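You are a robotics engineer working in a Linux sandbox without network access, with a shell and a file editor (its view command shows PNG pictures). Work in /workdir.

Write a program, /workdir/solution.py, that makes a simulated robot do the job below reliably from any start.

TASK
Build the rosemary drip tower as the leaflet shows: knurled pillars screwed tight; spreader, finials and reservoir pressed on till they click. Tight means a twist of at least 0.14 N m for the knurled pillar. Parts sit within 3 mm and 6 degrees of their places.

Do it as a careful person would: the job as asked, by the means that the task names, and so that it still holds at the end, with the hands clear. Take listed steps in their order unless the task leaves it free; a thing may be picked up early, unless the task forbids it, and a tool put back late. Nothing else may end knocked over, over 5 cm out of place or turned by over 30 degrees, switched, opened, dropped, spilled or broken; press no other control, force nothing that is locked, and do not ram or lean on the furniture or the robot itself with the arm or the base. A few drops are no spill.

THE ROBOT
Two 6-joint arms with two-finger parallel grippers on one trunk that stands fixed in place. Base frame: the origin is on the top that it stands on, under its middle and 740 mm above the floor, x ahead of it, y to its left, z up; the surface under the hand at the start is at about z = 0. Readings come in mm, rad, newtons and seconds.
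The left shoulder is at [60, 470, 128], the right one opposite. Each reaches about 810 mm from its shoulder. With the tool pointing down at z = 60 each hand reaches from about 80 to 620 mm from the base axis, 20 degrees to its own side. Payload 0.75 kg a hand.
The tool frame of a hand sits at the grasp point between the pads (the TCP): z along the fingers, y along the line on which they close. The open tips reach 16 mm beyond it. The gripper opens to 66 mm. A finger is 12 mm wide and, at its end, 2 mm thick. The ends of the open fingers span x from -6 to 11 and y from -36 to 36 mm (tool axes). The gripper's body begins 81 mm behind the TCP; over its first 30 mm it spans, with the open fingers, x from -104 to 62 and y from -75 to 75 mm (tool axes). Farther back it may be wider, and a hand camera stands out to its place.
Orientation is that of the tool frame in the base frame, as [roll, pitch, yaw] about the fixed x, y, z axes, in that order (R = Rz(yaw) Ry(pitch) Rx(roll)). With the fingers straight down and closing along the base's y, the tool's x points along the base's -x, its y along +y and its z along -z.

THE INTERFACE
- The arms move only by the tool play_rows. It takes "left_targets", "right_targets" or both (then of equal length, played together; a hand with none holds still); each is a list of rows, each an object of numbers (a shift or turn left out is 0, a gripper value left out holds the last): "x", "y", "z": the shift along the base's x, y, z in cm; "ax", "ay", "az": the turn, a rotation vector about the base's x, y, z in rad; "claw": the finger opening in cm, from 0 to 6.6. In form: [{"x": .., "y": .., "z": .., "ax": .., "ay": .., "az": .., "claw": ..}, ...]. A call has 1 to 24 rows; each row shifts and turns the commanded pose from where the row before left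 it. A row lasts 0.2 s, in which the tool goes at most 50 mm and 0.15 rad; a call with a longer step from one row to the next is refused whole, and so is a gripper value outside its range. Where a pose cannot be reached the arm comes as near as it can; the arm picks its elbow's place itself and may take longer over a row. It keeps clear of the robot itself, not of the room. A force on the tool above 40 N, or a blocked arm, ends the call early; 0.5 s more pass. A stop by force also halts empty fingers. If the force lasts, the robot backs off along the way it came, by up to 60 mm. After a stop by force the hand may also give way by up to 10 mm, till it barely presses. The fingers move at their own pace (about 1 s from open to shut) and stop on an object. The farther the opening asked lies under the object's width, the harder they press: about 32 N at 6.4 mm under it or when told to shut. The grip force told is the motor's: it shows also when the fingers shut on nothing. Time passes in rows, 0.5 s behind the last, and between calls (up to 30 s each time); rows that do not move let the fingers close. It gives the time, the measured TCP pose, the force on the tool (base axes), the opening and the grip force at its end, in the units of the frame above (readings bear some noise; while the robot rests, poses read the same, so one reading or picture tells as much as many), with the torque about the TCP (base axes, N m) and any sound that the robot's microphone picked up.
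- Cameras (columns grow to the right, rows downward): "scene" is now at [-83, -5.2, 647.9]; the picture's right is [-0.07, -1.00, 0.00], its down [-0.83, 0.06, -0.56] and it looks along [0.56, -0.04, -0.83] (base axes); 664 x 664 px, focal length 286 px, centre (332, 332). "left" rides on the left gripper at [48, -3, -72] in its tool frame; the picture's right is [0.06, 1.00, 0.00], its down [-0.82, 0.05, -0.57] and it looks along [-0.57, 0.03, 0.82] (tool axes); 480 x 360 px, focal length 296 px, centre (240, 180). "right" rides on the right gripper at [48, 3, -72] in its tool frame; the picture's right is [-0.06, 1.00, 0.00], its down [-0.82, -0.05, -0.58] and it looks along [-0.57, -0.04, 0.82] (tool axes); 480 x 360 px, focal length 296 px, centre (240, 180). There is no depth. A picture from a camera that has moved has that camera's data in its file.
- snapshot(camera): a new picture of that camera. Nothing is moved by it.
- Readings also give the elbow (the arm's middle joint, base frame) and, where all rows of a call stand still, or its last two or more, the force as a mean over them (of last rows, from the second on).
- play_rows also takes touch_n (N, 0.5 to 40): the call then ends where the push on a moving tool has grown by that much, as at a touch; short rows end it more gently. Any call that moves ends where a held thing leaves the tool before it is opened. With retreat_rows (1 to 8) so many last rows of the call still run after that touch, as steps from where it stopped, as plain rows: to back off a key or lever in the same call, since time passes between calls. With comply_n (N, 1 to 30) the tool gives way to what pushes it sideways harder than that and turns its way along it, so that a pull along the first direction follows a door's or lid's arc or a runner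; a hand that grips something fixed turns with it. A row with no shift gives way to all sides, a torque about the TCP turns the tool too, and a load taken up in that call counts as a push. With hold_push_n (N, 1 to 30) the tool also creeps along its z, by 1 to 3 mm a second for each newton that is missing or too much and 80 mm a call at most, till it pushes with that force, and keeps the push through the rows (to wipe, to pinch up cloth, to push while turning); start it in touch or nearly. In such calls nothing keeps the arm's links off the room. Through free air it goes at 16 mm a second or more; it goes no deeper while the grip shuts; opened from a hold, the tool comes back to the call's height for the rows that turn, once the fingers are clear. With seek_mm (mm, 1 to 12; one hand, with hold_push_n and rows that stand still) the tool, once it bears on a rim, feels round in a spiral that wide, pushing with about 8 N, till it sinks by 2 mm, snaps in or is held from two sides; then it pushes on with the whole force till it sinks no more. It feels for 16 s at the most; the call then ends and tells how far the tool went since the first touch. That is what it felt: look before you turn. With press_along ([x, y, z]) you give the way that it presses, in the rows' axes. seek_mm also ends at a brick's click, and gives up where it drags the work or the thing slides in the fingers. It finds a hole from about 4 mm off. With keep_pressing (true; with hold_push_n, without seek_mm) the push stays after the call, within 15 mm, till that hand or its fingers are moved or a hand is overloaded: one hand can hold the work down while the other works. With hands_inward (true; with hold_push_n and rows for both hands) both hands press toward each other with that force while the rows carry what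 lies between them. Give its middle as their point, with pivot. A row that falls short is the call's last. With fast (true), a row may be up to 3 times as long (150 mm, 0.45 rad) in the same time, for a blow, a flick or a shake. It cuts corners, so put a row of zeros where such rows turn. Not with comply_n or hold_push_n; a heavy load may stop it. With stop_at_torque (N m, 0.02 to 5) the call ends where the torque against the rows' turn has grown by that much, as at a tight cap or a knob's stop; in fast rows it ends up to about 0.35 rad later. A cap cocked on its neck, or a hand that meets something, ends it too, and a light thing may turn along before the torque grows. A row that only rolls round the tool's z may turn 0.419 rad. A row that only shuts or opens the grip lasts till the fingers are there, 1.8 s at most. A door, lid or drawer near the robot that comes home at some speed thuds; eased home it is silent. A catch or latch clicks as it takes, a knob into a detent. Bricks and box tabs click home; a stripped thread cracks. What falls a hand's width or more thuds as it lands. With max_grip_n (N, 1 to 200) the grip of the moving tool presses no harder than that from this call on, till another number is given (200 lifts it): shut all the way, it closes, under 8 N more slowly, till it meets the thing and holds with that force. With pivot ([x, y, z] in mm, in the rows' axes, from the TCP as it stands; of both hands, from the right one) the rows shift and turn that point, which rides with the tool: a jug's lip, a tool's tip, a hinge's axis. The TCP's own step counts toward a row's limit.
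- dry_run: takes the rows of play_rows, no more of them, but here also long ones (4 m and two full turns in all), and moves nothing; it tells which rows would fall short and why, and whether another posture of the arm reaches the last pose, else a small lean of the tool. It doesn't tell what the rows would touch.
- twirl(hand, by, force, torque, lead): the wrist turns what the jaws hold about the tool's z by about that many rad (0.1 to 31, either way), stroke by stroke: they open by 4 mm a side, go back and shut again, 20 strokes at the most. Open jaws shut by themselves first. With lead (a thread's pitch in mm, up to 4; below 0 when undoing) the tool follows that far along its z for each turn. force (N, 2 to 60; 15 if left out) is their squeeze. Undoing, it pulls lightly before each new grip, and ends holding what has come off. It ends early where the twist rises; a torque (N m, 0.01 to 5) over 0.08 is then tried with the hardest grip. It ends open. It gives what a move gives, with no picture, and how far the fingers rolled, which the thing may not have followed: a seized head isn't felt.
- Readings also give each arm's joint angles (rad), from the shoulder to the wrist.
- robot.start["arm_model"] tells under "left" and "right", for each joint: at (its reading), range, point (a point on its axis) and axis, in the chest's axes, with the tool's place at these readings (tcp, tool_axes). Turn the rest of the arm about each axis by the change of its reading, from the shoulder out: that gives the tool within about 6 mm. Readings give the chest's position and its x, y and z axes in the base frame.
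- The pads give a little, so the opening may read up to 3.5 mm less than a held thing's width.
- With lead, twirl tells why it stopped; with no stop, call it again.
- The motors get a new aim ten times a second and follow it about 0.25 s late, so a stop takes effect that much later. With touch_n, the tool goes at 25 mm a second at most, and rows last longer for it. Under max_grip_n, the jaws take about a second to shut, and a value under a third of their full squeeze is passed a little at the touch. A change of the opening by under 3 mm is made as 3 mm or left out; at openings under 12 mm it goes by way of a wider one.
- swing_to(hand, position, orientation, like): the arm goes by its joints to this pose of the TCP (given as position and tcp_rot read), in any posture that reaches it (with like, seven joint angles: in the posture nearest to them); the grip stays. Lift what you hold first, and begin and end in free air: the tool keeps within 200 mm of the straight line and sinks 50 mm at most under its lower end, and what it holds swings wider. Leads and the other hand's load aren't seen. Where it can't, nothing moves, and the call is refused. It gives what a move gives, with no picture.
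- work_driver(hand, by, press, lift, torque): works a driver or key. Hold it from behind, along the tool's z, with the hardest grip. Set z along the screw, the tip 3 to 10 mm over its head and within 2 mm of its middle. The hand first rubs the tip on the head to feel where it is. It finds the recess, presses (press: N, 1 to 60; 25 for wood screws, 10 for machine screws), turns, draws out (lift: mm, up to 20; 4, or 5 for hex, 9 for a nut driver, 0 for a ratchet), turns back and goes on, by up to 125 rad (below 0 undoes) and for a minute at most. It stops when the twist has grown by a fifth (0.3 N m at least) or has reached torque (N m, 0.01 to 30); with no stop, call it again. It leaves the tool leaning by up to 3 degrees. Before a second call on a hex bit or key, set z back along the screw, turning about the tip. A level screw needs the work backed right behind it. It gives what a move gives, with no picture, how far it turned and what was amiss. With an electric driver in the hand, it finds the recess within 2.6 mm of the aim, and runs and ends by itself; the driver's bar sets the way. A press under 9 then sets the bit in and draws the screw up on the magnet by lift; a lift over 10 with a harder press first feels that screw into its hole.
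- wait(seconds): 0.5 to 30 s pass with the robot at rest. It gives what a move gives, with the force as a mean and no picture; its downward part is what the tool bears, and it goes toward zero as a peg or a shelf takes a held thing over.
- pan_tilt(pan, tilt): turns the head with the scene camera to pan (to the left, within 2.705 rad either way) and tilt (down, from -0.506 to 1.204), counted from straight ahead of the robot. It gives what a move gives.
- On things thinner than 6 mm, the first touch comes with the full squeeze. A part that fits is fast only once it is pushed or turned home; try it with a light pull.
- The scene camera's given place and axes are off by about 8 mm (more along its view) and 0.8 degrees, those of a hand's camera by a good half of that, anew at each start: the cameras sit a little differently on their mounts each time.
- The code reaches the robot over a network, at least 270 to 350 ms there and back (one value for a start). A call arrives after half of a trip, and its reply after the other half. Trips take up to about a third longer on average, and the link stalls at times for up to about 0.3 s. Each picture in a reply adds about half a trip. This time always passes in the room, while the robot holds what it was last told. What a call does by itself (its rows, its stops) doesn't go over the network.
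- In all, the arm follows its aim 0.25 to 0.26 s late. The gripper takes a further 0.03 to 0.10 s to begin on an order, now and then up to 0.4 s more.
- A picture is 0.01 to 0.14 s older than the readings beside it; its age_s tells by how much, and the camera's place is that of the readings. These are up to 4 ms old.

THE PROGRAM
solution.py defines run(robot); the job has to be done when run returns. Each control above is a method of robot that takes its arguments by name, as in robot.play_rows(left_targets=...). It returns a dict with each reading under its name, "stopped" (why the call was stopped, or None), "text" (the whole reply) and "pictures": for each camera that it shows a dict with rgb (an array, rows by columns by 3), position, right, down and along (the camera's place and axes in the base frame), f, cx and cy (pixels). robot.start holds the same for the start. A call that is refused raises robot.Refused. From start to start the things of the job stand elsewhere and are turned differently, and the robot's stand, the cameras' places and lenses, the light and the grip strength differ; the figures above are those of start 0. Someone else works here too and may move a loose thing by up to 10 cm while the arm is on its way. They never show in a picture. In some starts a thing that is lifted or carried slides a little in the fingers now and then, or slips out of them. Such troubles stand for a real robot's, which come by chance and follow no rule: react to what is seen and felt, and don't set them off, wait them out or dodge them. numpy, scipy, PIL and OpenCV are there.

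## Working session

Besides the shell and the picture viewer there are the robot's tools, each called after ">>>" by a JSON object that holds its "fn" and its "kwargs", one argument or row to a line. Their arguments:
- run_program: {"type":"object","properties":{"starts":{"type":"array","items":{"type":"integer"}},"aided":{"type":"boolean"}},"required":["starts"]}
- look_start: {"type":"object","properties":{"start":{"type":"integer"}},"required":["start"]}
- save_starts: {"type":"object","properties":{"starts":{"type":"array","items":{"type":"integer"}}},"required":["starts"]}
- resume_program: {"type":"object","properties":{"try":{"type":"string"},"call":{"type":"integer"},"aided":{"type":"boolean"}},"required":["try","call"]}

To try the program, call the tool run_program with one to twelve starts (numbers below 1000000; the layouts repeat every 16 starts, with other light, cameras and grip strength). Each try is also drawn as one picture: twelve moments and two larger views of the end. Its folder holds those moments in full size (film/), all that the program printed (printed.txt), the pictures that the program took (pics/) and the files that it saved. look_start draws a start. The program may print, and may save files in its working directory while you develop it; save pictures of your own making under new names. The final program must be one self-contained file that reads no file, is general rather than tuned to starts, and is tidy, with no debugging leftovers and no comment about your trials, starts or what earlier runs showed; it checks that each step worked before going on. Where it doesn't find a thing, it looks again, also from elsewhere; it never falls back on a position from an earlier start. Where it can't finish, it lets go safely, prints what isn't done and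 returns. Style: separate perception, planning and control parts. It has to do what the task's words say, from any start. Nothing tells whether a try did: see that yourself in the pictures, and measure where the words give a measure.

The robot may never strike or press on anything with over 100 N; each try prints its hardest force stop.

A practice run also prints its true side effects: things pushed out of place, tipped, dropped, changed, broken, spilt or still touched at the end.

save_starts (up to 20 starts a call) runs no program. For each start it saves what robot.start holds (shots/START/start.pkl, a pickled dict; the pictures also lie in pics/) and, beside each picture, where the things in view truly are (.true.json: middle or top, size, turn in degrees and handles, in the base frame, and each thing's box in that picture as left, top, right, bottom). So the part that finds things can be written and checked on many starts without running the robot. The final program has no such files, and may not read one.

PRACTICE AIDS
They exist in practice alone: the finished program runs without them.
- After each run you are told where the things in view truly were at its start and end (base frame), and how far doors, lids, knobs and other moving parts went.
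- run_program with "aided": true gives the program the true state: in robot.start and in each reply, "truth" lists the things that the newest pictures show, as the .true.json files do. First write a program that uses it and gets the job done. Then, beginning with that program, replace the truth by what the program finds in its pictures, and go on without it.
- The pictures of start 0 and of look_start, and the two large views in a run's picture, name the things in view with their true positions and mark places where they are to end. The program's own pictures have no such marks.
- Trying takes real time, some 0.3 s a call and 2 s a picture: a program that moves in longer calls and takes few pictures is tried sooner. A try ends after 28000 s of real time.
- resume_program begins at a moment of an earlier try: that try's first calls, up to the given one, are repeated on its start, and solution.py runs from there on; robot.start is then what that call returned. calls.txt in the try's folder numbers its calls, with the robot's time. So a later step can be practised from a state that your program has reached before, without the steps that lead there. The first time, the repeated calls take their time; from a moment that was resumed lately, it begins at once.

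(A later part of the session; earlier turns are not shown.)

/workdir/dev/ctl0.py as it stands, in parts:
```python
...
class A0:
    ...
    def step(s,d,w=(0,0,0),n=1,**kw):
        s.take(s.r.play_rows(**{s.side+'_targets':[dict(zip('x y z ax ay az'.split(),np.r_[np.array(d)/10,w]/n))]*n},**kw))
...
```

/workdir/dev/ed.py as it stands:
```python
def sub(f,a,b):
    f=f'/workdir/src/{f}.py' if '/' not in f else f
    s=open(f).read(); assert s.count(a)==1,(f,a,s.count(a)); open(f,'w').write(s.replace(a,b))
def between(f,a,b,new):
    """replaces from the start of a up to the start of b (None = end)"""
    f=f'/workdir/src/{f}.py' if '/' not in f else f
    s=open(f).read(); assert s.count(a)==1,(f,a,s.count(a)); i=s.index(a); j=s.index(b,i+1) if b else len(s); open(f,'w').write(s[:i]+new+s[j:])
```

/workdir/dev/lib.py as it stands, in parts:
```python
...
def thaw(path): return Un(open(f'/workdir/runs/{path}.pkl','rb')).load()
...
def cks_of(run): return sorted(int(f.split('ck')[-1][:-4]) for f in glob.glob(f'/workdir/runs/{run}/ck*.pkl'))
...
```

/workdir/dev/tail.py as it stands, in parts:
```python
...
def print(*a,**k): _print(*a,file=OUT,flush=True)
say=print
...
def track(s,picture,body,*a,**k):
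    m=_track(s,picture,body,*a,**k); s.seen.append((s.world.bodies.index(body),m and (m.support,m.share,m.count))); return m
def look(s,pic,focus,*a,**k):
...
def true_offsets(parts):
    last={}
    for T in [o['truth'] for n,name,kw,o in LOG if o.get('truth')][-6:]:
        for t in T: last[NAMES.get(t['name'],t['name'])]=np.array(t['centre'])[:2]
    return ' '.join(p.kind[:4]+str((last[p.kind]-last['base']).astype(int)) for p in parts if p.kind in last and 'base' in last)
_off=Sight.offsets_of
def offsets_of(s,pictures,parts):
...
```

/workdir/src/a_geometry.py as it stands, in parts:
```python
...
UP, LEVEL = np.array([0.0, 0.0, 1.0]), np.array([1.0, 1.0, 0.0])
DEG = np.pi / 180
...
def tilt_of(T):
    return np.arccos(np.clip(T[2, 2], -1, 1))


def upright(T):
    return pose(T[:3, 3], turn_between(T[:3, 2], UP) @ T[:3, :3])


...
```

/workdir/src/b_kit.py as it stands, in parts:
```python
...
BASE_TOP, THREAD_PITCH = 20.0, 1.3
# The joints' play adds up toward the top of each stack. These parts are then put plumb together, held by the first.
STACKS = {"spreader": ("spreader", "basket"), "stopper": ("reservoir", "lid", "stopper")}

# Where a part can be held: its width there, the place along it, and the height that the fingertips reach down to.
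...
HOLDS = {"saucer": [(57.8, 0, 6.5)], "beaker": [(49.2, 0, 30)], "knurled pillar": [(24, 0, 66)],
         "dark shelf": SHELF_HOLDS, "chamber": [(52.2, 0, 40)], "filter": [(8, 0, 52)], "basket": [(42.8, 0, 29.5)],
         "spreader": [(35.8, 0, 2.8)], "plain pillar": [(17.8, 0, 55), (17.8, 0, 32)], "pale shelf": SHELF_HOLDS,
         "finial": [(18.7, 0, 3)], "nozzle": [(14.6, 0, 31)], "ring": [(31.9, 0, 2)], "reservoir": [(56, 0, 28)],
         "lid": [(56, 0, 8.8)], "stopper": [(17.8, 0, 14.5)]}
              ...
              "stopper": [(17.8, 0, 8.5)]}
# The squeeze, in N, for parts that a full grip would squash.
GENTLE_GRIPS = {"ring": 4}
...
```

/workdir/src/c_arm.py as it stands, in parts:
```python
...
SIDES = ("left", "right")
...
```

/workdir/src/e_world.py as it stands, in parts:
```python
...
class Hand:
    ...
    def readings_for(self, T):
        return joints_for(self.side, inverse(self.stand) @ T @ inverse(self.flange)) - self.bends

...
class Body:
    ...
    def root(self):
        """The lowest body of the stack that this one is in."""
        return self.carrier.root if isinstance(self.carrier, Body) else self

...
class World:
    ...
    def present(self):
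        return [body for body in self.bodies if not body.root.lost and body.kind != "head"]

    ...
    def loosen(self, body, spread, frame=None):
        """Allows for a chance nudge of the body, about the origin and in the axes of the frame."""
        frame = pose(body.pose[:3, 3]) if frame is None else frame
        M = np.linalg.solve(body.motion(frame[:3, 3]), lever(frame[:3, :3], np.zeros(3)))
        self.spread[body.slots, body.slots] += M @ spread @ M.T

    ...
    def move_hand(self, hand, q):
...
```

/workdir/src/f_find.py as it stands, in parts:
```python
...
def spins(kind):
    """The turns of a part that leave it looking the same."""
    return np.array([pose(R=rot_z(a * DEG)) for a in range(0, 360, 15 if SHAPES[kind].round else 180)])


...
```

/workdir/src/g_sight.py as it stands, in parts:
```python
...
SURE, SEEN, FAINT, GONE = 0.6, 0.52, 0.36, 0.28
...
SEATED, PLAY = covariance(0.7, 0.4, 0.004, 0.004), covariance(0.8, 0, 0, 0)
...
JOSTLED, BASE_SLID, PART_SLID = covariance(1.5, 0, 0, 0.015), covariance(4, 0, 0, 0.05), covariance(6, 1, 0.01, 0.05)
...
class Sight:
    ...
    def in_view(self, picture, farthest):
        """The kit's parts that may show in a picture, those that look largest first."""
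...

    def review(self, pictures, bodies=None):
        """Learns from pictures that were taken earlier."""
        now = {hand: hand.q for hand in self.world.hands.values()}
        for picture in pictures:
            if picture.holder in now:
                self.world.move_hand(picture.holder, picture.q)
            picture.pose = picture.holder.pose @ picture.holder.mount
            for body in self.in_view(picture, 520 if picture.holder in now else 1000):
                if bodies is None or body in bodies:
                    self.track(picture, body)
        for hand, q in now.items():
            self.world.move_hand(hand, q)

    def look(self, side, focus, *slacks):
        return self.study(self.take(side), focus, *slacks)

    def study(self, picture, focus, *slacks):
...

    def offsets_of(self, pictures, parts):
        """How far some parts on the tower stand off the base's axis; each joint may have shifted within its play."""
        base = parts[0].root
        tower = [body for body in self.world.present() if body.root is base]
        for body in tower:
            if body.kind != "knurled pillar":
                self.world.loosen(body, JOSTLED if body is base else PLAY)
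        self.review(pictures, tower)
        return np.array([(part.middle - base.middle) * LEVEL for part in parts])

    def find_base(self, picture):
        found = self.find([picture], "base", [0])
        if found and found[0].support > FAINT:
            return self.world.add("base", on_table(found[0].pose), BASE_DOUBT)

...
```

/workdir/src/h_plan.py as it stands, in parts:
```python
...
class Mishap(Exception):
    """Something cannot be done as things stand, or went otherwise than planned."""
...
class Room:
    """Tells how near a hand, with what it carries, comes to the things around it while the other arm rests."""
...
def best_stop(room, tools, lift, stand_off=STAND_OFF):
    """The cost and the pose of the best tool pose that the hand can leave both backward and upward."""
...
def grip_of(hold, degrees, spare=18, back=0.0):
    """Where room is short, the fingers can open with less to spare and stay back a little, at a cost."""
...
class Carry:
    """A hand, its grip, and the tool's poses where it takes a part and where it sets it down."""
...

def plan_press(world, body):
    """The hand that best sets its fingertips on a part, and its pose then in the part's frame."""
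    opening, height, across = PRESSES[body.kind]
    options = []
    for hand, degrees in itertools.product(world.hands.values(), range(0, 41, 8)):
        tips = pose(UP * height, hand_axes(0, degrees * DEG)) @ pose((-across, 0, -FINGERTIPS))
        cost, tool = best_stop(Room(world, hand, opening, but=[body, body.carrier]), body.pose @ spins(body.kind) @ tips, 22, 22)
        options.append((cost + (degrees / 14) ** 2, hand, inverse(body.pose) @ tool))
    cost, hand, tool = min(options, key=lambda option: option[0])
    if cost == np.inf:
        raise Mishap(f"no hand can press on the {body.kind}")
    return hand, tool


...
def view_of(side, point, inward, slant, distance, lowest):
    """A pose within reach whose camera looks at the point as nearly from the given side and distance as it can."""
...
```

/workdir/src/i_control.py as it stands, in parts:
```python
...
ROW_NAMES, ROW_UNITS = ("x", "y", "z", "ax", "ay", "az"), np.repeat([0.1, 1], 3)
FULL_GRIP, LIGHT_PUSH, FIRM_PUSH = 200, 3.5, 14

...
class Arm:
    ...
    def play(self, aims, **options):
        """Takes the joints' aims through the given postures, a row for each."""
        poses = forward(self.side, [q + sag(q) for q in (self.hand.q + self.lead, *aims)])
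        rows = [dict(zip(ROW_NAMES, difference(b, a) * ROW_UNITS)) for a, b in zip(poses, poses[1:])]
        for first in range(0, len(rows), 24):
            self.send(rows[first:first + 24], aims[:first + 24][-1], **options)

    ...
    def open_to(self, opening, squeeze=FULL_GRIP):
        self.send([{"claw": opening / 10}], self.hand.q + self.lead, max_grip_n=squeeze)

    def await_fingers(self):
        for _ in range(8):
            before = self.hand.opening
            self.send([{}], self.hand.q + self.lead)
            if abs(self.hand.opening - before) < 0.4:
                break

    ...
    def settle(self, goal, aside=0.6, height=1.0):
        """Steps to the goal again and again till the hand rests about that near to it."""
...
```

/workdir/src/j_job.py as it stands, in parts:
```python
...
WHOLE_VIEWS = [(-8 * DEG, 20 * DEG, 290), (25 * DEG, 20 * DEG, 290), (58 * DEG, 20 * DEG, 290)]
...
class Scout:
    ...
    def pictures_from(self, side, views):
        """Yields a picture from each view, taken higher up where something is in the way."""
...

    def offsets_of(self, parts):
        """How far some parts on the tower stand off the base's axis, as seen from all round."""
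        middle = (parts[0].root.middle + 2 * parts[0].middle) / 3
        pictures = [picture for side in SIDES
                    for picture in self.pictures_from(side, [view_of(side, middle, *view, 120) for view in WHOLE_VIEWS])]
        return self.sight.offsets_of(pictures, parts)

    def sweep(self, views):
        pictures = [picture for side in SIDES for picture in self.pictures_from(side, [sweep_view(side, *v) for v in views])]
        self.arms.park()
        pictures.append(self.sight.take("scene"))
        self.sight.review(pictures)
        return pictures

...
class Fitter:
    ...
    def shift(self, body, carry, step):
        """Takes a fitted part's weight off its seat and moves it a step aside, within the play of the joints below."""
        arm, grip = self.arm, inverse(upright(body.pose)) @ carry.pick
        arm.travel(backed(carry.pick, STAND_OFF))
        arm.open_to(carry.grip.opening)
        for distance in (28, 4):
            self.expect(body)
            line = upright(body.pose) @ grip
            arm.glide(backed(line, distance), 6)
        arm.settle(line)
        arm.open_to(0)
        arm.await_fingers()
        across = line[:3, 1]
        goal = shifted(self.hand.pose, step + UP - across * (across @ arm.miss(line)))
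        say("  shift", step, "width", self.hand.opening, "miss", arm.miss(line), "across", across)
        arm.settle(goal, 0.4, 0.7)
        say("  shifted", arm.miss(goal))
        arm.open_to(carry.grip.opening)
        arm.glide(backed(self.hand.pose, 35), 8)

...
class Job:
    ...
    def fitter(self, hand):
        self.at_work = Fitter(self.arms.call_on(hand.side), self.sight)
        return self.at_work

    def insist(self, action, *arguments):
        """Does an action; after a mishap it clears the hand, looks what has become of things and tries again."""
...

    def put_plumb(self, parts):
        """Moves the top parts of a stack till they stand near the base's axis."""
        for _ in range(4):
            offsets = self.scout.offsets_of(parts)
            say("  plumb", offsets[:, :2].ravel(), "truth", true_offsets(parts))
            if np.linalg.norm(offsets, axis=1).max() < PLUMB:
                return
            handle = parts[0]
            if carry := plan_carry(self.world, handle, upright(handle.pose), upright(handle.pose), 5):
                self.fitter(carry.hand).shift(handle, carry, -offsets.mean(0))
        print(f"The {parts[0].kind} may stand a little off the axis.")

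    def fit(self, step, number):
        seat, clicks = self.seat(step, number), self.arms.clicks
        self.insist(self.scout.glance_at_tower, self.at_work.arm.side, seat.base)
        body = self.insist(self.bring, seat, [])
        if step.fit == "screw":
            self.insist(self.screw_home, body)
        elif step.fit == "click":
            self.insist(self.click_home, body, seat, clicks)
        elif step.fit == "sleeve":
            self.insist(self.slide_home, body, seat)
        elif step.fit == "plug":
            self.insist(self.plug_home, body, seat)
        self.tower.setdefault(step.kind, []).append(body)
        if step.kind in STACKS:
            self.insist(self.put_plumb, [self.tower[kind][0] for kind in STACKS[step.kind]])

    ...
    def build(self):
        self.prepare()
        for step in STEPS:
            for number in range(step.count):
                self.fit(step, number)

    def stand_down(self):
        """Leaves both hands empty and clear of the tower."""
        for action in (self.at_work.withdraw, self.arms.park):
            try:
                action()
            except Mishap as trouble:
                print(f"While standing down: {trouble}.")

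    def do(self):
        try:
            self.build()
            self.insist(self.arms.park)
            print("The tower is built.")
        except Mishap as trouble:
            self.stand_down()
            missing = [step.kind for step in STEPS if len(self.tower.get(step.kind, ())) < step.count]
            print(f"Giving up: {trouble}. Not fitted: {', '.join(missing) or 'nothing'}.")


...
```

```bash
cd /workdir/dev && grep -h "heard" ../runs/033*/out.txt | sed 's/.*heard/heard/' | cut -c1-40 | sort | uniq -c; PYTHONPATH=. python3 - <<'E'
from ed import *
sub('b_kit','''# The joints' play adds up toward the top of each stack. These parts are then put plumb together, held by the first.
STACKS = {"spreader": ("spreader", "basket"), "stopper": ("reservoir", "lid", "stopper")}
''','''# The joints' play adds up toward the top of a stack. After these steps, some parts are brought so near to the base's
# axis; they are moved together, held by the first.
STACKS = {"spreader": (1.9, "spreader", "basket"), "reservoir": (1.3, "reservoir", "nozzle"),
          "stopper": (2.3, "reservoir", "lid", "stopper")}
''')
sub('b_kit','''# The squeeze, in N,''','''# The holds and slants (degrees) with which the fingers keep clear of a fitted part's neighbours.
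SHIFT_HOLDS = {"spreader": (HOLDS["spreader"][0], (0, 12, 24, 33, 41)), "reservoir": ((56, 0, 13), (56, 64, 72, -60, -70))}
# The squeeze, in N,''')
sub('h_plan','''def plan_press(world, body):''','''def plan_shift(world, body):
    """The best way to take hold of a fitted part, or None."""
    hold, slants = SHIFT_HOLDS[body.kind]
    options = []
    for hand, grip in itertools.product(world.hands.values(), [grip_of(hold, degrees) for degrees in slants]):
        room = Room(world, hand, grip.opening, but=[body])
        cost, tool = best_stop(room, upright(body.pose) @ spins(body.kind) @ grip.tool, 3)
        if cost < np.inf:
            options.append(Carry(hand, grip, tool, tool, cost + grip.cost))
    return min(options, key=lambda carry: carry.cost, default=None)


def plan_press(world, body):''')
sub('j_job','''        arm.settle(line)
        arm.open_to(0)
        arm.await_fingers()
        across''','''        arm.settle(line)
        arm.open_to(0, LIGHT_GRIP)
        arm.await_fingers()
        across''')
sub('i_control','FULL_GRIP, LIGHT_PUSH, FIRM_PUSH = 200, 3.5, 14','FULL_GRIP, LIGHT_GRIP, LIGHT_PUSH, FIRM_PUSH = 200, 12, 3.5, 14')
between('j_job','    def put_plumb(self, parts):','    def fit(self, step, number):','''    def put_plumb(self, leeway, *kinds):
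        """Moves the top parts of a stack till they stand within the leeway of the base's axis."""
        parts = [self.tower[kind][0] for kind in kinds]
        for tries_left in (4, 3, 2, 1, 0):
            self.scout.survey_tower(parts[0])
            offsets = np.array([(part.middle - part.root.middle) * LEVEL for part in parts])
            say("  plumb", offsets[:, :2].ravel(), "truth", true_offsets(parts))
            if np.linalg.norm(offsets, axis=1).max() < leeway:
                return
            carry = plan_shift(self.world, parts[0])
            if not (carry and tries_left):
                break
            self.fitter(carry.hand).shift(parts[0], carry, -offsets.mean(0))
        print(f"The {kinds[-1]} stays {np.linalg.norm(offsets[-1]):.1f} mm off the base's axis.")

''')
between('j_job','    def offsets_of(self, parts):','    def sweep(self, views):','''    def survey_tower(self, top):
        """Looks at the whole tower from all round, and tells how well each part shows where it should be."""
        middle = (top.root.middle + 2 * top.middle) / 3
        pictures = [picture for side in SIDES
                    for picture in self.pictures_from(side, [view_of(side, middle, *view, 120) for view in WHOLE_VIEWS])]
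        return self.sight.review_tower(pictures, top.root)

''')
between('g_sight','    def offsets_of(self, pictures, parts):','    def find_base(self, picture):','''    def review_tower(self, pictures, base):
        """Reviews the tower's parts, each of which may have shifted within its play."""
        tower = [body for body in self.world.present() if body.root is base]
        for body in tower:
            if body.kind != "knurled pillar":
                self.world.loosen(body, JOSTLED if body is base else PLAY)
        return self.review(pictures, tower)

''')
between('g_sight','    def review(self, pictures, bodies=None):','    def look(self, side, focus, *slacks):','''    def review(self, pictures, bodies=None):
        """Learns from pictures that were taken earlier, and gives each body's mean support in them."""
        now, matches = {hand: hand.q for hand in self.world.hands.values()}, {}
        for picture in pictures:
            if picture.holder in now:
                self.world.move_hand(picture.holder, picture.q)
            picture.pose = picture.holder.pose @ picture.holder.mount
            for body in self.in_view(picture, 520 if picture.holder in now else 1000):
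                if (bodies is None or body in bodies) and (match := self.track(picture, body)):
                    matches.setdefault(body, []).append(match)
        for hand, q in now.items():
            self.world.move_hand(hand, q)
        return {body: np.average([m.support for m in found], weights=[m.count for m in found])
                for body, found in matches.items()}

''')
sub('j_job','''            self.insist(self.put_plumb, [self.tower[kind][0] for kind in STACKS[step.kind]])''','''            self.insist(self.put_plumb, *STACKS[step.kind])''')
sub('j_job','''    def stand_down(self):''','''    def verify(self):
        """Makes sure that all parts still sit in their seats; those above the upper shelf are in plain view."""
        supports = self.insist(self.scout.survey_tower, self.tower["reservoir"][0])
        say("  verify", *[f"{b.kind[:3]}{100 * s:.0f}" for b, s in supports.items()])
        for body, support in supports.items():
            if support < (SEEN if body.middle[2] > self.tower["ring"][0].middle[2] else GONE) - 0.08:
                raise Mishap(f"the {body.kind} no longer shows in its seat")

    def stand_down(self):''')
sub('j_job','''            self.build()
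''','''            self.build()
            self.verify()
''')
E
cd /workdir; sed -i 's/those above the upper shelf are in plain view/those above the ring are in plain view/' src/j_job.py
python3 - <<'E'
s=open('dev/tail.py').read(); s=s[:s.index('_off=Sight.offsets_of')]; open('dev/tail.py','w').write(s)
E
cat > /tmp/t.py <<'E'
exec(open('/workdir/dev/lib.py').read())
for run in sorted(glob.glob('/workdir/runs/02[679]*')+glob.glob('/workdir/runs/031*')):
    run=os.path.basename(run); j=thaw(f'{run}/ck{cks_of(run)[-1]}'); W=j.world
    if 'lid' not in j.tower: continue
    p=j.tower['reservoir'][0]; c=plan_shift(W,p)
    print(run,c and (c.hand.side,round(c.cost,1),round(180-tilt_of(c.pick)/DEG),c.hand.readings_for(c.pick)))
E
python3 /tmp/t.py; grep -n "def leeway" src/*.py
```

```text
     24 heard', 'snap')]
026_start28 ('right', np.float64(7.1), 56, array([ 1.1 , -0.1 ,  1.91,  0.76,  0.55, -1.  ]))
026_start29 ('left', np.float64(7.0), 56, array([-1.24,  0.32,  1.35,  0.3 ,  0.53, -0.44]))
026_start30 ('right', np.float64(7.2), 56, array([ 1.47, -0.35,  2.15, -0.74,  0.55,  0.9 ]))
026_start31 ('right', np.float64(7.2), 56, array([ 1.36, -0.01,  1.79, -0.82,  0.6 ,  1.11]))
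026_start32 ('right', np.float64(7.1), 56, array([ 1.37, -0.11,  1.91, -0.85,  0.67,  1.09]))
026_start34 ('left', np.float64(7.1), 56, array([-1.4 ,  0.19,  1.53,  0.57,  0.53, -0.73]))
027_start33 ('right', np.float64(7.1), 56, array([ 1.25, -0.  ,  1.78, -0.78,  0.58,  0.94]))
027_start35 ('left', np.float64(7.1), 56, array([-1.44,  0.09,  1.66,  0.81,  0.73, -1.16]))
027_start36 ('left', np.float64(7.0), 56, array([-1.04, -0.04,  1.83, -0.54,  0.5 ,  0.6 ]))
027_start37 ('right', np.float64(7.0), 56, array([ 1.42, -0.23,  2.03, -0.68,  0.54,  0.91]))
027_start38 ('right', np.float64(7.0), 56, array([ 1.26,  0.04,  1.74, -0.74,  0.62,  0.97]))
027_start39 ('right', np.float64(7.1), 56, array([ 1.16,  0.16,  1.6 ,  0.8 ,  0.74, -1.14]))
029_start40 ('right', np.float64(7.2), 56, array([ 1.4 , -0.18,  1.99, -0.9 ,  0.64,  1.12]))
029_start41 ('left', np.float64(7.1), 56, array([-1.25,  0.03,  1.75,  0.77,  0.6 , -0.99]))
029_start44 ('right', np.float64(7.2), 56, array([ 1.11, -0.1 ,  1.9 ,  0.71,  0.55, -0.94]))
029_start45 ('left', np.float64(6.9), 56, array([-1.24,  0.31,  1.36,  0.29,  0.52, -0.42]))
031_start46 ('right', np.float64(7.2), 56, array([ 1.48, -0.34,  2.13, -0.74,  0.57,  0.91]))
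031_start47 ('left', np.float64(7.1), 56, array([-1.35,  0.02,  1.75,  0.85,  0.62, -1.06]))
031_start48 ('right', np.float64(7.1), 56, array([ 1.41, -0.11,  1.91, -0.88,  0.7 ,  1.13]))
031_start49 ('left', np.float64(7.1), 56, array([-1.28,  0.12,  1.64,  0.81,  0.64, -0.86]))
031_start50 ('left', np.float64(7.0), 56, array([-1.41,  0.2 ,  1.53,  0.59,  0.54, -0.76]))
031_start51 ('left', np.float64(7.2), 56, array([-1.34,  0.02,  1.75,  0.5 ,  0.46, -0.71]))
src/c_arm.py:61:def leeway(q):
```

```bash
cd /workdir && sed -i 's/def put_plumb(self, leeway, \*kinds)/def put_plumb(self, allowed, *kinds)/; s/till they stand within the leeway of the base/till they stand within the allowed distance of the base/; s/axis=1).max() < leeway:/axis=1).max() < allowed:/' src/j_job.py && cat > dev/x5.py <<'E'
# forces shifts with the lid on
STACKS["stopper"]=(0.7,*STACKS["stopper"][1:])
E
KEEP=0 EXP=dev/x5.py ./mk; grep -n "leeway" src/j_job.py
```

```text
(no output)
```

>>> {"fn": "run_program", "kwargs": {
  "starts": [29,30,31,32,35,41],
  "aided": true
}}

```text
start 29: the program ran to its end; ended at 2276 s after 1513 calls; force stops 1, the hardest at 40 N; side effects: none; picture: runs/034_start29/film.png
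truly, at the start (base frame, mm): tower base middle [287.0, -105.0, 17.0], turned -91.0 degrees; drip saucer middle [146.0, -173.0, 7.0], turned -177.0 degrees; beaker middle [297.0, -549.0, 26.0], turned -91.0 degrees; plain pillar middle [428.0, 47.0, 58.0], turned -92.0 degrees; plain pillar middle [353.0, 49.0, 58.0], turned -92.0 degrees; dark shelf middle [404.0, -110.0, 16.0], turned -90.0 degrees; pale shelf middle [480.0, -110.0, 16.0], turned -90.0 degrees; herb chamber middle [258.0, -278.0, 31.0], turned -173.0 degrees; stem filter middle [375.0, -272.0, 35.0], turned -165.0 degrees; rosemary basket middle [534.0, 269.0, 19.0], turned 29.0 degrees; drip nozzle middle [467.0, -406.0, 46.0], turned -90.0 degrees; sealing ring middle [137.0, 203.0, 4.0], turned 80.0 degrees; reservoir lid middle [216.0, -383.0, 8.0], turned 77.0 degrees; vent stopper middle [467.0, -466.0, 41.0], turned -90.0 degrees; knurled pillar middle [432.0, 187.0, 63.0], turned -92.0 degrees; finial middle [196.0, 123.0, 11.0], turned 165.0 degrees
truly, at the end (base frame, mm): tower base middle [287.0, -107.0, 17.0], turned -91.0 degrees; drip saucer middle [287.0, -108.0, 27.0], turned 169.0 degrees; beaker middle [288.0, -108.0, 51.0], turned -17.0 degrees; plain pillar middle [288.0, -39.0, 166.0], turned -106.0 degrees; plain pillar middle [286.0, -175.0, 166.0], turned -62.0 degrees; dark shelf middle [287.0, -107.0, 112.0], turned -91.0 degrees; pale shelf middle [286.0, -107.0, 202.0], turned -91.0 degrees; herb chamber middle [287.0, -107.0, 115.0], turned -114.0 degrees; rosemary basket middle [287.0, -107.0, 139.0], turned -45.0 degrees; drip nozzle middle [286.0, -106.0, 212.0], turned -44.0 degrees; sealing ring middle [286.0, -107.0, 220.0], turned 60.0 degrees; reservoir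 lid middle [286.0, -107.0, 280.0], turned -18.0 degrees; vent stopper middle [286.0, -107.0, 288.0], turned -29.0 degrees; knurled pillar middle [286.0, -175.0, 75.0], turned -151.0 degrees; finial middle [286.0, -175.0, 217.0], turned 151.0 degrees; knurled pillar middle [288.0, -39.0, 75.0], turned -106.0 degrees
cpu 79 calls 1513 The tower is built.

start 30: the program ran to its end; ended at 2218 s after 1374 calls; force stops 0; side effects: none; picture: runs/034_start30/film.png
truly, at the start (base frame, mm): tower base middle [165.0, -74.0, 17.0], turned -90.0 degrees; drip saucer middle [170.0, -318.0, 7.0], turned -160.0 degrees; beaker middle [70.0, -251.0, 26.0], turned 95.0 degrees; plain pillar middle [376.0, 192.0, 58.0], turned -88.0 degrees; plain pillar middle [301.0, 189.0, 58.0], turned -88.0 degrees; dark shelf middle [329.0, 44.0, 16.0], turned -85.0 degrees; pale shelf middle [405.0, 51.0, 16.0], turned -85.0 degrees; herb chamber middle [343.0, -397.0, 31.0], turned 154.0 degrees; stem filter middle [277.0, -99.0, 35.0], turned 18.0 degrees; rosemary basket middle [228.0, 71.0, 19.0], turned 167.0 degrees; drip nozzle middle [408.0, -180.0, 46.0], turned -81.0 degrees; sealing ring middle [439.0, 311.0, 4.0], turned -90.0 degrees; reservoir lid middle [304.0, -251.0, 8.0], turned 121.0 degrees; vent stopper middle [417.0, -240.0, 41.0], turned -81.0 degrees; knurled pillar middle [370.0, 332.0, 63.0], turned -88.0 degrees; finial middle [139.0, 312.0, 11.0], turned 39.0 degrees
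truly, at the end (base frame, mm): tower base middle [165.0, -74.0, 17.0], turned -90.0 degrees; drip saucer middle [166.0, -74.0, 27.0], turned -115.0 degrees; beaker middle [166.0, -75.0, 51.0], turned 80.0 degrees; plain pillar middle [166.0, -7.0, 166.0], turned -118.0 degrees; plain pillar middle [164.0, -143.0, 166.0], turned -89.0 degrees; dark shelf middle [166.0, -75.0, 112.0], turned -90.0 degrees; pale shelf middle [165.0, -75.0, 202.0], turned -91.0 degrees; herb chamber middle [165.0, -75.0, 115.0], turned -132.0 degrees; stem filter middle [165.0, -74.0, 132.0], turned -11.0 degrees; rosemary basket middle [165.0, -74.0, 139.0], turned -118.0 degrees; drip nozzle middle [165.0, -75.0, 212.0], turned -50.0 degrees; sealing ring middle [165.0, -75.0, 220.0], turned 179.0 degrees; reservoir lid middle [165.0, -75.0, 280.0], turned 167.0 degrees; vent stopper middle [165.0, -75.0, 288.0], turned -34.0 degrees; knurled pillar middle [165.0, -142.0, 75.0], turned -143.0 degrees; finial middle [164.0, -143.0, 217.0], turned 144.0 degrees
cpu 79 calls 1374 The tower is built.

start 31: the program ran to its end; ended at 2181 s after 1401 calls; force stops 2, the hardest at 40 N; side effects: none; picture: runs/034_start31/film.png
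truly, at the start (base frame, mm): tower base middle [265.0, -4.0, 17.0], turned 92.0 degrees; drip saucer middle [305.0, -475.0, 7.0], turned -34.0 degrees; beaker middle [377.0, -232.0, 26.0], turned 171.0 degrees; plain pillar middle [420.0, 155.0, 58.0], turned -90.0 degrees; plain pillar middle [345.0, 155.0, 58.0], turned -90.0 degrees; dark shelf middle [381.0, 15.0, 16.0], turned -97.0 degrees; pale shelf middle [456.0, 6.0, 16.0], turned -97.0 degrees; herb chamber middle [160.0, -272.0, 31.0], turned 161.0 degrees; stem filter middle [278.0, -171.0, 35.0], turned -124.0 degrees; rosemary basket middle [515.0, 336.0, 19.0], turned 44.0 degrees; drip nozzle middle [465.0, -276.0, 46.0], turned -96.0 degrees; sealing ring middle [313.0, 295.0, 12.0], turned -113.0 degrees; reservoir lid middle [186.0, -167.0, 8.0], turned 131.0 degrees; vent stopper middle [459.0, -336.0, 41.0], turned -96.0 degrees; knurled pillar middle [420.0, 295.0, 63.0], turned -90.0 degrees; finial middle [114.0, 16.0, 11.0], turned -55.0 degrees
truly, at the end (base frame, mm): tower base middle [264.0, -4.0, 17.0], turned 92.0 degrees; drip saucer middle [263.0, -4.0, 27.0], turned 72.0 degrees; beaker middle [263.0, -4.0, 51.0], turned -158.0 degrees; plain pillar middle [262.0, 64.0, 166.0], turned -105.0 degrees; plain pillar middle [267.0, -72.0, 166.0], turned -135.0 degrees; dark shelf middle [263.0, -4.0, 112.0], turned -88.0 degrees; pale shelf middle [263.0, -4.0, 202.0], turned -88.0 degrees; herb chamber middle [263.0, -4.0, 115.0], turned -169.0 degrees; rosemary basket middle [263.0, -4.0, 139.0], turned -15.0 degrees; drip nozzle middle [263.0, -4.0, 212.0], turned -50.0 degrees; sealing ring middle [263.0, -3.0, 220.0], turned -143.0 degrees; reservoir lid middle [263.0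, -4.0, 280.0], turned 167.0 degrees; vent stopper middle [263.0, -4.0, 288.0], turned -29.0 degrees; knurled pillar middle [266.0, -72.0, 75.0], turned -135.0 degrees; finial middle [267.0, -72.0, 217.0], turned -9.0 degrees; knurled pillar middle [261.0, 63.0, 75.0], turned -129.0 degrees
cpu 80 calls 1401 The tower is built.

start 32: the program ran to its end; ended at 1941 s after 1291 calls; force stops 0; side effects: none; picture: runs/034_start32/film.png
truly, at the start (base frame, mm): tower base middle [237.0, -35.0, 17.0], turned 91.0 degrees; drip saucer middle [69.0, -165.0, 7.0], turned -32.0 degrees; beaker middle [308.0, -307.0, 26.0], turned -44.0 degrees; plain pillar middle [436.0, 146.0, 58.0], turned -92.0 degrees; plain pillar middle [361.0, 148.0, 58.0], turned -92.0 degrees; dark shelf middle [391.0, -1.0, 16.0], turned -97.0 degrees; pale shelf middle [466.0, -10.0, 16.0], turned -97.0 degrees; herb chamber middle [565.0, -304.0, 31.0], turned -163.0 degrees; stem filter middle [272.0, -185.0, 35.0], turned -138.0 degrees; rosemary basket middle [340.0, 311.0, 27.0], turned 73.0 degrees; drip nozzle middle [451.0, -316.0, 46.0], turned -90.0 degrees; sealing ring middle [255.0, 148.0, 10.0], turned 1.0 degrees; reservoir lid middle [217.0, -426.0, 8.0], turned -27.0 degrees; vent stopper middle [451.0, -376.0, 41.0], turned -90.0 degrees; knurled pillar middle [440.0, 286.0, 63.0], turned -92.0 degrees; finial middle [102.0, 93.0, 11.0], turned 145.0 degrees
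truly, at the end (base frame, mm): tower base middle [237.0, -36.0, 17.0], turned 91.0 degrees; drip saucer middle [237.0, -37.0, 27.0], turned -62.0 degrees; beaker middle [237.0, -38.0, 51.0], turned -14.0 degrees; plain pillar middle [235.0, 31.0, 166.0], turned -121.0 degrees; plain pillar middle [239.0, -105.0, 166.0], turned -106.0 degrees; dark shelf middle [237.0, -37.0, 112.0], turned -89.0 degrees; pale shelf middle [237.0, -36.0, 202.0], turned -88.0 degrees; herb chamber middle [237.0, -38.0, 115.0], turned -88.0 degrees; rosemary basket middle [237.0, -38.0, 139.0], turned 28.0 degrees; drip nozzle middle [236.0, -36.0, 212.0], turned -45.0 degrees; sealing ring middle [236.0, -35.0, 220.0], turned 106.0 degrees; reservoir lid middle [236.0, -36.0, 280.0], turned -101.0 degrees; vent stopper middle [236.0, -37.0, 288.0], turned -31.0 degrees; knurled pillar middle [238.0, -104.0, 75.0], turned -137.0 degrees; finial middle [239.0, -105.0, 217.0], turned 54.0 degrees; knurled pillar middle [235.0, 32.0, 75.0], turned -136.0 degrees
cpu 71 calls 1291 The tower is built.

start 35: the program ran to its end; ended at 2076 s after 1405 calls; force stops 1, the hardest at 40 N; side effects: none; picture: runs/034_start35/film.png
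truly, at the start (base frame, mm): tower base middle [224.0, -36.0, 17.0], turned -89.0 degrees; drip saucer middle [127.0, -221.0, 7.0], turned 85.0 degrees; beaker middle [246.0, -512.0, 26.0], turned -5.0 degrees; plain pillar middle [370.0, 105.0, 58.0], turned -90.0 degrees; plain pillar middle [295.0, 105.0, 58.0], turned -90.0 degrees; dark shelf middle [350.0, -77.0, 16.0], turned -86.0 degrees; pale shelf middle [426.0, -72.0, 16.0], turned -86.0 degrees; herb chamber middle [225.0, -227.0, 31.0], turned 80.0 degrees; stem filter middle [41.0, -178.0, 35.0], turned -50.0 degrees; rosemary basket middle [68.0, 163.0, 19.0], turned -176.0 degrees; drip nozzle middle [336.0, -307.0, 46.0], turned -77.0 degrees; sealing ring middle [345.0, 312.0, 4.0], turned -65.0 degrees; reservoir lid middle [468.0, -356.0, 8.0], turned -50.0 degrees; vent stopper middle [350.0, -365.0, 41.0], turned -77.0 degrees; knurled pillar middle [370.0, 245.0, 63.0], turned -90.0 degrees; finial middle [216.0, 161.0, 19.0], turned 179.0 degrees
truly, at the end (base frame, mm): tower base middle [224.0, -37.0, 17.0], turned -89.0 degrees; drip saucer middle [223.0, -37.0, 27.0], turned 100.0 degrees; beaker middle [224.0, -38.0, 51.0], turned 70.0 degrees; plain pillar middle [222.0, 32.0, 166.0], turned -105.0 degrees; plain pillar middle [225.0, -104.0, 166.0], turned -120.0 degrees; dark shelf middle [224.0, -37.0, 112.0], turned -89.0 degrees; pale shelf middle [223.0, -36.0, 202.0], turned -89.0 degrees; herb chamber middle [224.0, -37.0, 115.0], turned 112.0 degrees; stem filter middle [224.0, -38.0, 132.0], turned -63.0 degrees; rosemary basket middle [224.0, -38.0, 139.0], turned -160.0 degrees; drip nozzle middle [223.0, -36.0, 212.0], turned -45.0 degrees; sealing ring middle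 [222.0, -36.0, 220.0], turned -66.0 degrees; reservoir lid middle [223.0, -36.0, 280.0], turned 11.0 degrees; vent stopper middle [223.0, -37.0, 288.0], turned -17.0 degrees; knurled pillar middle [225.0, -105.0, 75.0], turned -149.0 degrees; finial middle [222.0, 32.0, 217.0], turned 163.0 degrees
cpu 80 calls 1405 The tower is built.

start 41: the program ran to its end; ended at 2263 s after 1514 calls; force stops 1, the hardest at 40 N; side effects: none; picture: runs/034_start41/film.png
truly, at the start (base frame, mm): tower base middle [292.0, 5.0, 17.0], turned -87.0 degrees; drip saucer middle [190.0, -256.0, 7.0], turned 131.0 degrees; beaker middle [109.0, -41.0, 26.0], turned 123.0 degrees; plain pillar middle [418.0, 160.0, 58.0], turned -89.0 degrees; plain pillar middle [344.0, 158.0, 58.0], turned -89.0 degrees; dark shelf middle [404.0, -10.0, 16.0], turned -90.0 degrees; pale shelf middle [480.0, -10.0, 16.0], turned -90.0 degrees; herb chamber middle [513.0, -264.0, 31.0], turned -89.0 degrees; stem filter middle [598.0, -269.0, 35.0], turned -26.0 degrees; rosemary basket middle [247.0, 197.0, 27.0], turned 17.0 degrees; drip nozzle middle [446.0, -259.0, 46.0], turned -93.0 degrees; sealing ring middle [105.0, 199.0, 4.0], turned 34.0 degrees; reservoir lid middle [332.0, -298.0, 8.0], turned -43.0 degrees; vent stopper middle [443.0, -319.0, 41.0], turned -93.0 degrees; knurled pillar middle [416.0, 300.0, 63.0], turned -89.0 degrees; finial middle [487.0, 152.0, 11.0], turned 117.0 degrees
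truly, at the end (base frame, mm): tower base middle [291.0, 5.0, 17.0], turned -87.0 degrees; drip saucer middle [290.0, 5.0, 27.0], turned 132.0 degrees; beaker middle [289.0, 4.0, 51.0], turned 79.0 degrees; plain pillar middle [287.0, 73.0, 166.0], turned -104.0 degrees; plain pillar middle [295.0, -63.0, 166.0], turned -104.0 degrees; dark shelf middle [290.0, 5.0, 112.0], turned -87.0 degrees; pale shelf middle [290.0, 5.0, 202.0], turned -86.0 degrees; herb chamber middle [291.0, 5.0, 115.0], turned -12.0 degrees; rosemary basket middle [291.0, 6.0, 139.0], turned 1.0 degrees; drip nozzle middle [290.0, 5.0, 212.0], turned -63.0 degrees; sealing ring middle [290.0, 4.0, 220.0], turned 18.0 degrees; reservoir lid middle [290.0, 5.0, 280.0], turned 19.0 degrees; vent stopper middle [290.0, 5.0, 288.0], turned -16.0 degrees; knurled pillar middle [295.0, -63.0, 75.0], turned -114.0 degrees; finial middle [287.0, 73.0, 217.0], turned 72.0 degrees; knurled pillar middle [287.0, 73.0, 75.0], turned -118.0 degrees
cpu 87 calls 1514 The tower is built.
```

```bash
cd /workdir; for s in 29 30 31 32 35 41; do echo "# $s"; grep -E "plumb|Trying|off the|verify" runs/034_start$s/out.txt | cut -c1-150; done; python3 dev/sum.py $(cd runs; ls -d 034*) | cut -c1-900; grep -h heard runs/034*/out.txt | sed 's/.*heard/heard/' | cut -c1-40 | sort | uniq -c
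```

```text
# 29
Trying again: the beaker is not where it should be.
  plumb [ 0.5 -0.4  0.3 -0.1] truth bask[0 0]
Trying again: the ring does not sit right.
  plumb [ 1.8 -1.8  1.4 -1.6] truth nozz[ 1 -2]
  plumb [ 0.3  0.4 -0.1  0.5] truth nozz[0 1]
  plumb [ 0.2 -0.7  0.5 -1.4  0.5 -1.6] truth lid[ 0 -1] stop[ 0 -2]
  plumb [-1.   0.4 -0.8  0.1 -0.7 -0.4] truth lid[-1  0] stop[-1 -1]
  plumb [-1.3  0.2 -1.2 -0.2 -1.2 -0.6] truth lid[-1  0] stop[-2 -1]
  plumb [-0.5 -0.4 -0.4 -0.9 -0.4 -1.1] truth lid[-1 -1] stop[-1 -1]
  plumb [-0.5  0.6 -0.4  0.2 -0.3  0. ] truth lid[-1  0] stop[-1  0]
The stopper stays 0.3 mm off the base's axis.
  verify pal57 bas57 dar70 pla60 res68 knu58 lid69 pla46 cha75 knu44 noz63 bea74 bas68 sau69 rin66 spr34 sto61 fin84 fin73
# 30
Trying again: the saucer is not where it should be.
  plumb [ 1.7 -1.   2.1 -0.3] truth bask[ 2 -1]
  plumb [ 0.2 -0.   0.2  0.1] truth bask[0 0]
  plumb [ 1.7 -1.3  1.5 -1.2] truth nozz[ 1 -1]
  plumb [0.7 0.6 0.5 0.6] truth nozz[0 0]
  plumb [ 0.5 -0.6 -0.2 -0.4  0.  -0.3] truth lid[-1 -1] stop[ 0 -1]
  plumb [ 0.6 -1.4  0.  -1.   0.3 -1.4] truth lid[ 0 -1] stop[ 0 -2]
  plumb [ 0.9 -0.8  0.5 -0.5  0.7 -0.8] truth lid[ 0 -1] stop[ 0 -1]
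  plumb [1.2 0.  0.9 0.2 1.3 0.3] truth lid[0 0] stop[1 0]
  plumb [ 0.7 -0.7  0.3 -0.4  0.5 -0.2] truth lid[ 0 -1] stop[ 0 -1]
The stopper stays 0.6 mm off the base's axis.
  verify pal61 bas55 dar70 pla59 res73 knu51 lid64 pla49 cha81 noz60 bea76 bas72 sau62 spr43 rin64 fin81 sto55 knu42 fin78
# 31
Trying again: stopped in row 1 (right hand): the force on the tool passed its limit at 40 N (the readings are from after the stop); the commanded pose
  plumb [-0.   0.3 -0.2  0.8] truth bask[-1  0]
  plumb [-0.6  0.4 -0.8  0.6] truth nozz[-2  1]
  plumb [-0.2  0.9 -0.5  1.3 -0.6  1.5] truth lid[-2  1] stop[-2  1]
  plumb [ 0.7 -0.4  0.4 -0.   0.3  0.3] truth lid[-1 -1] stop[-1  0]
  plumb [ 0.2 -0.1  0.3 -0.6  0.3 -0.3] truth lid[-1 -1] stop[-1 -1]
  plumb [ 1.  -0.4  1.1 -1.   1.1 -0.7] truth lid[ 0 -2] stop[ 0 -1]
  plumb [-0.4  0.8 -0.4  0.3 -0.4  0.6] truth lid[-1  0] stop[-1  0]
The stopper stays 0.7 mm off the base's axis.
  verify pal63 bas62 dar77 pla59 res77 knu52 lid62 pla59 cha83 knu51 noz59 bea77 bas72 sau67 rin62 spr36 sto61 fin84 fin82
# 32
  plumb [ 0.2 -0.9  0.8 -1.1] truth bask[ 1 -1]
  plumb [ 0.5 -0.1  0.3  0. ] truth nozz[ 0 -1]
Trying again: row 3 (row 3: the arm would meet the robot's body; short by 4.0 mm and 0.0 rad).
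  plumb [ 0.6 -0.7  0.4 -1.   0.4 -1.4] truth lid[ 0 -2] stop[ 0 -2]
  plumb [ 1.4  0.8  1.4  0.3  1.3 -0. ] truth lid[1 0] stop[ 1 -1]
  plumb [-0.1  0.9  0.   0.3 -0.   0.2] truth lid[-1  0] stop[-1 -1]
  plumb [-0.2  0.5  0.   0.2 -0.   0. ] truth lid[-1  0] stop[-1 -1]
  verify pal62 bas59 dar73 pla58 res76 knu54 lid66 pla55 cha81 knu49 noz61 bea79 bas70 sau72 rin63 spr40 sto60 fin87 fin80
# 35
  plumb [ 0.2 -1.   0.5 -1.3] truth bask[ 0 -1]
  plumb [-0.4 -0.2 -0.4 -0.5] truth nozz[-1 -1]
  plumb [-0.4 -0.5 -0.3 -0.9 -0.2 -1.3] truth lid[-1 -1] stop[-1 -1]
  plumb [-0.7  0.4 -0.6  0.  -0.5 -0.3] truth lid[-1  0] stop[-1  0]
  plumb [ 0.1 -0.7  0.2 -1.1  0.3 -1.6] truth lid[ 0 -1] stop[ 0 -1]
  plumb [-0.6 -0.1 -0.5 -0.5 -0.3 -0.8] truth lid[-1  0] stop[-1 -1]
  plumb [-0.9  0.8 -0.8  0.4 -0.7  0.1] truth lid[-1  1] stop[-1  0]
The stopper stays 0.7 mm off the base's axis.
  verify pal67 bas61 dar80 pla61 res82 knu54 lid69 pla56 cha80 knu50 noz65 bea81 bas76 sau74 rin59 spr51 sto67 fin87 fin82
# 41
Trying again: the filter is not where it should be.
  plumb [-0.1  0.6  0.4  0.9] truth bask[0 1]
Trying again: the fingers did not shut on the ring.
Trying again: the fingers did not shut on the ring.
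Trying again: stopped in row 6 (right hand): the held thing left the tool; the commanded pose is now the measured one.
Trying again: stopped in row 1 (right hand): the held thing left the tool; the commanded pose is now the measured one.
  plumb [-0.9 -0.5 -1.2 -0.4] truth nozz[-1  0]
  plumb [-0.7 -1.4 -1.3 -1.3 -1.5 -1.4] truth lid[-2 -1] stop[-2 -2]
  plumb [-0.1  0.8 -0.7  0.9 -0.7  0.6] truth lid[-1  1] stop[-1  0]
  plumb [ 0.6 -0.5  1.  -0.1  0.9 -0.4] truth lid[1 0] stop[ 1 -1]
  plumb [-1.1 -0.4 -0.5  0.2 -0.7  0. ] truth lid[-1  0] stop[-1  0]
  plumb [-0.6 -0.2 -0.1  0.4 -0.2  0.2] truth lid[-1  0] stop[-1  0]
  verify pal58 bas53 dar65 pla52 res69 knu46 lid58 pla47 cha78 knu41 noz66 bea72 bas65 sau55 spr30 sto58 fin76 fin73
## 034_start29
  sauc@60 t1; beak@99 t1 ['the beaker is not where it should be.']; knur@162 t1 s19/5; knur@259 t1 s19/5; dark@365 t1; cham@413 t1; filt@459 t1; bask@525 t1 p9; spre@620 t2 p15; plai@716 t1; plai@758 t1; pale@797 t1; fini@840 t1 p15; fini@904 t1 p9; nozz@968 t1; ring@1006 t2 R ['the ring does not sit right.']; rese@1111 t1 p18; lid @1224 t1; stop@1264 t1 p21 ["The stopper stays 0.3 mm off the base's axis.", 'The tower is built.', 'END base[0 0] sauc[ 0 -1] beak[ 1 -1] shel[0 0] shel[-1  0] cham[0 0] filt[0 0] bask[0 0] nozz[-1  1] ring[-1  0] lid[-1  0] stop[-1  0]', 'The tower is built.']
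## 034_start30
  pre: A view is left out: there is no room for the camera.
  sauc@58 t1 ['the saucer is not where it should be.']; beak@121 t1; knur@157 t1 s19/5; knur@255 t1 s19/5; dark@351 t1; cham@393 t1; filt@436 t1; bask@485 t1 p9; spre@576 t1 p18; plai@689 t1; plai@732 t1; pale@773 t1; fini@817 t1 p15; fini@869 t1 p9; nozz@926 t1; ring@967 t1; rese@1006 t1 p15; lid @1111 t1; stop@1147 t1 p33 ["The stopper stays 0.6 mm off the base's axis.", 'The tower is built.', 'END base[0 0] sauc[1 0] beak[ 1 -1] shel[ 1 -1] shel[ 0 -1] cham[ 0 -1] filt[0 0] bask[0 0] nozz[ 0 -1] ring[ 0 -1] lid[ 0 -1] stop[ 0 -1]', 'The tower is built.']
## 034_start31
  pre: inspect nozzle   0 0.73 [ 
  sauc@66 t1 ['stopped in row 1 (right hand): the force on the tool passed ']; beak@126 t1; knur@165 t1 s19/5; knur@277 t1 s19/5; dark@369 t1; cham@423 t1; filt@466 t1; bask@515 t1 p18; spre@604 t2 p15; plai@700 t1; plai@739 t1; pale@778 t1; fini@831 t1 p15; fini@893 t1 p12; nozz@946 t1; ring@992 t1; rese@1028 t2 p15; lid @1111 t1; stop@1146 t2 p21 ["The stopper stays 0.7 mm off the base's axis.", 'The tower is built.', 'END base[0 0] sauc[-1  0] beak[-1  0] shel[-1  0] shel[-1  0] cham[-1  0] filt[-1  0] bask[-1  0] nozz[-1  0] ring[-1  1] lid[-1  0] stop[-1  0]', 'The tower is built.']
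## 034_start32
  pre: inspect ring   22 0.81
  sauc@67 t1; beak@104 t1; knur@142 t1 s19/5; knur@243 t1 s20/5; dark@345 t1; cham@393 t1; filt@434 t1; bask@482 t1 p9; spre@553 t1 p12; plai@629 t1; plai@664 t1; pale@706 t1; fini@753 t1 p18; fini@810 t1 p18; nozz@869 t1; ring@910 t1; rese@956 t1 p15; lid @1034 t1 ["row 3 (row 3: the arm would meet the robot's body; short by "]; stop@1087 t1 p33 ['The tower is built.', 'END base[0 0] sauc[ 0 -1] beak[ 0 -2] shel[ 0 -1] shel[0 0] cham[ 0 -2] filt[ 0 -1] bask[ 0 -2] nozz[-1  0] ring[-1  1] lid[-1  0] stop[-1 -1]', 'The tower is built.']
## 034_start35
  pre: inspect dark shelf   0 0.80 [351 | inspect stopper   0 0.74 [
  sauc@74 t1; beak@109 t1; knur@151 t1 s19/5; knur@250 t1 s19/5; dark@351 t1; cham@402 t2; filt@465 t1; bask@519 t1 p9; spre@617 t1 p21; plai@702 t1; plai@743 t1; pale@787 t1; fini@832 t1 p15; fini@896 t1 p12; nozz@953 t1; ring@994 t1; rese@1041 t1 p21; lid @1123 t1; stop@1160 t1 p24 ["The stopper stays 0.7 mm off the base's axis.", 'The tower is built.', 'END base[0 0] sauc[-1  0] beak[ 0 -1] shel[0 0] shel[-1  1] cham[0 0] filt[ 0 -1] bask[ 0 -1] nozz[-1  1] ring[-2  1] lid[-1  1] stop[-1  0]', 'The tower is built.']
## 034_start41
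  pre: inspect stopper   0 0.66 [
  sauc@66 t1; beak@111 t1; knur@147 t1 s19/5; knur@256 t1 s19/5; dark@346 t1; cham@395 t1; filt@435 t2 ['the filter is not where it should be.']; bask@549 t1 p27; spre@630 t1 p15; plai@713 t1; plai@755 t1; pale@800 t1; fini@850 t1 p15; fini@909 t1 p21; nozz@974 t1; ring@1013 t2 ['the fingers did not shut on the ring.', 'the fingers did not shut on the ring.']; rese@1120 t1 p12 ['stopped in row 6 (right hand): the held thing left the tool;', 'stopped in row 1 (right hand): the held thing left the tool;']; lid @1230 t1; stop@1263 t1 p33 ['The tower is built.', 'END base[0 0] sauc[-1  0] beak[-2 -1] shel[-1  0] shel[-1  0] cham[0 0] filt[-1  0] bask[0 1] nozz[-1  0] ring[-1 -1] lid[-1  0] stop[-1  0]', 'The tower is built.']
     24 heard', 'snap')]
```

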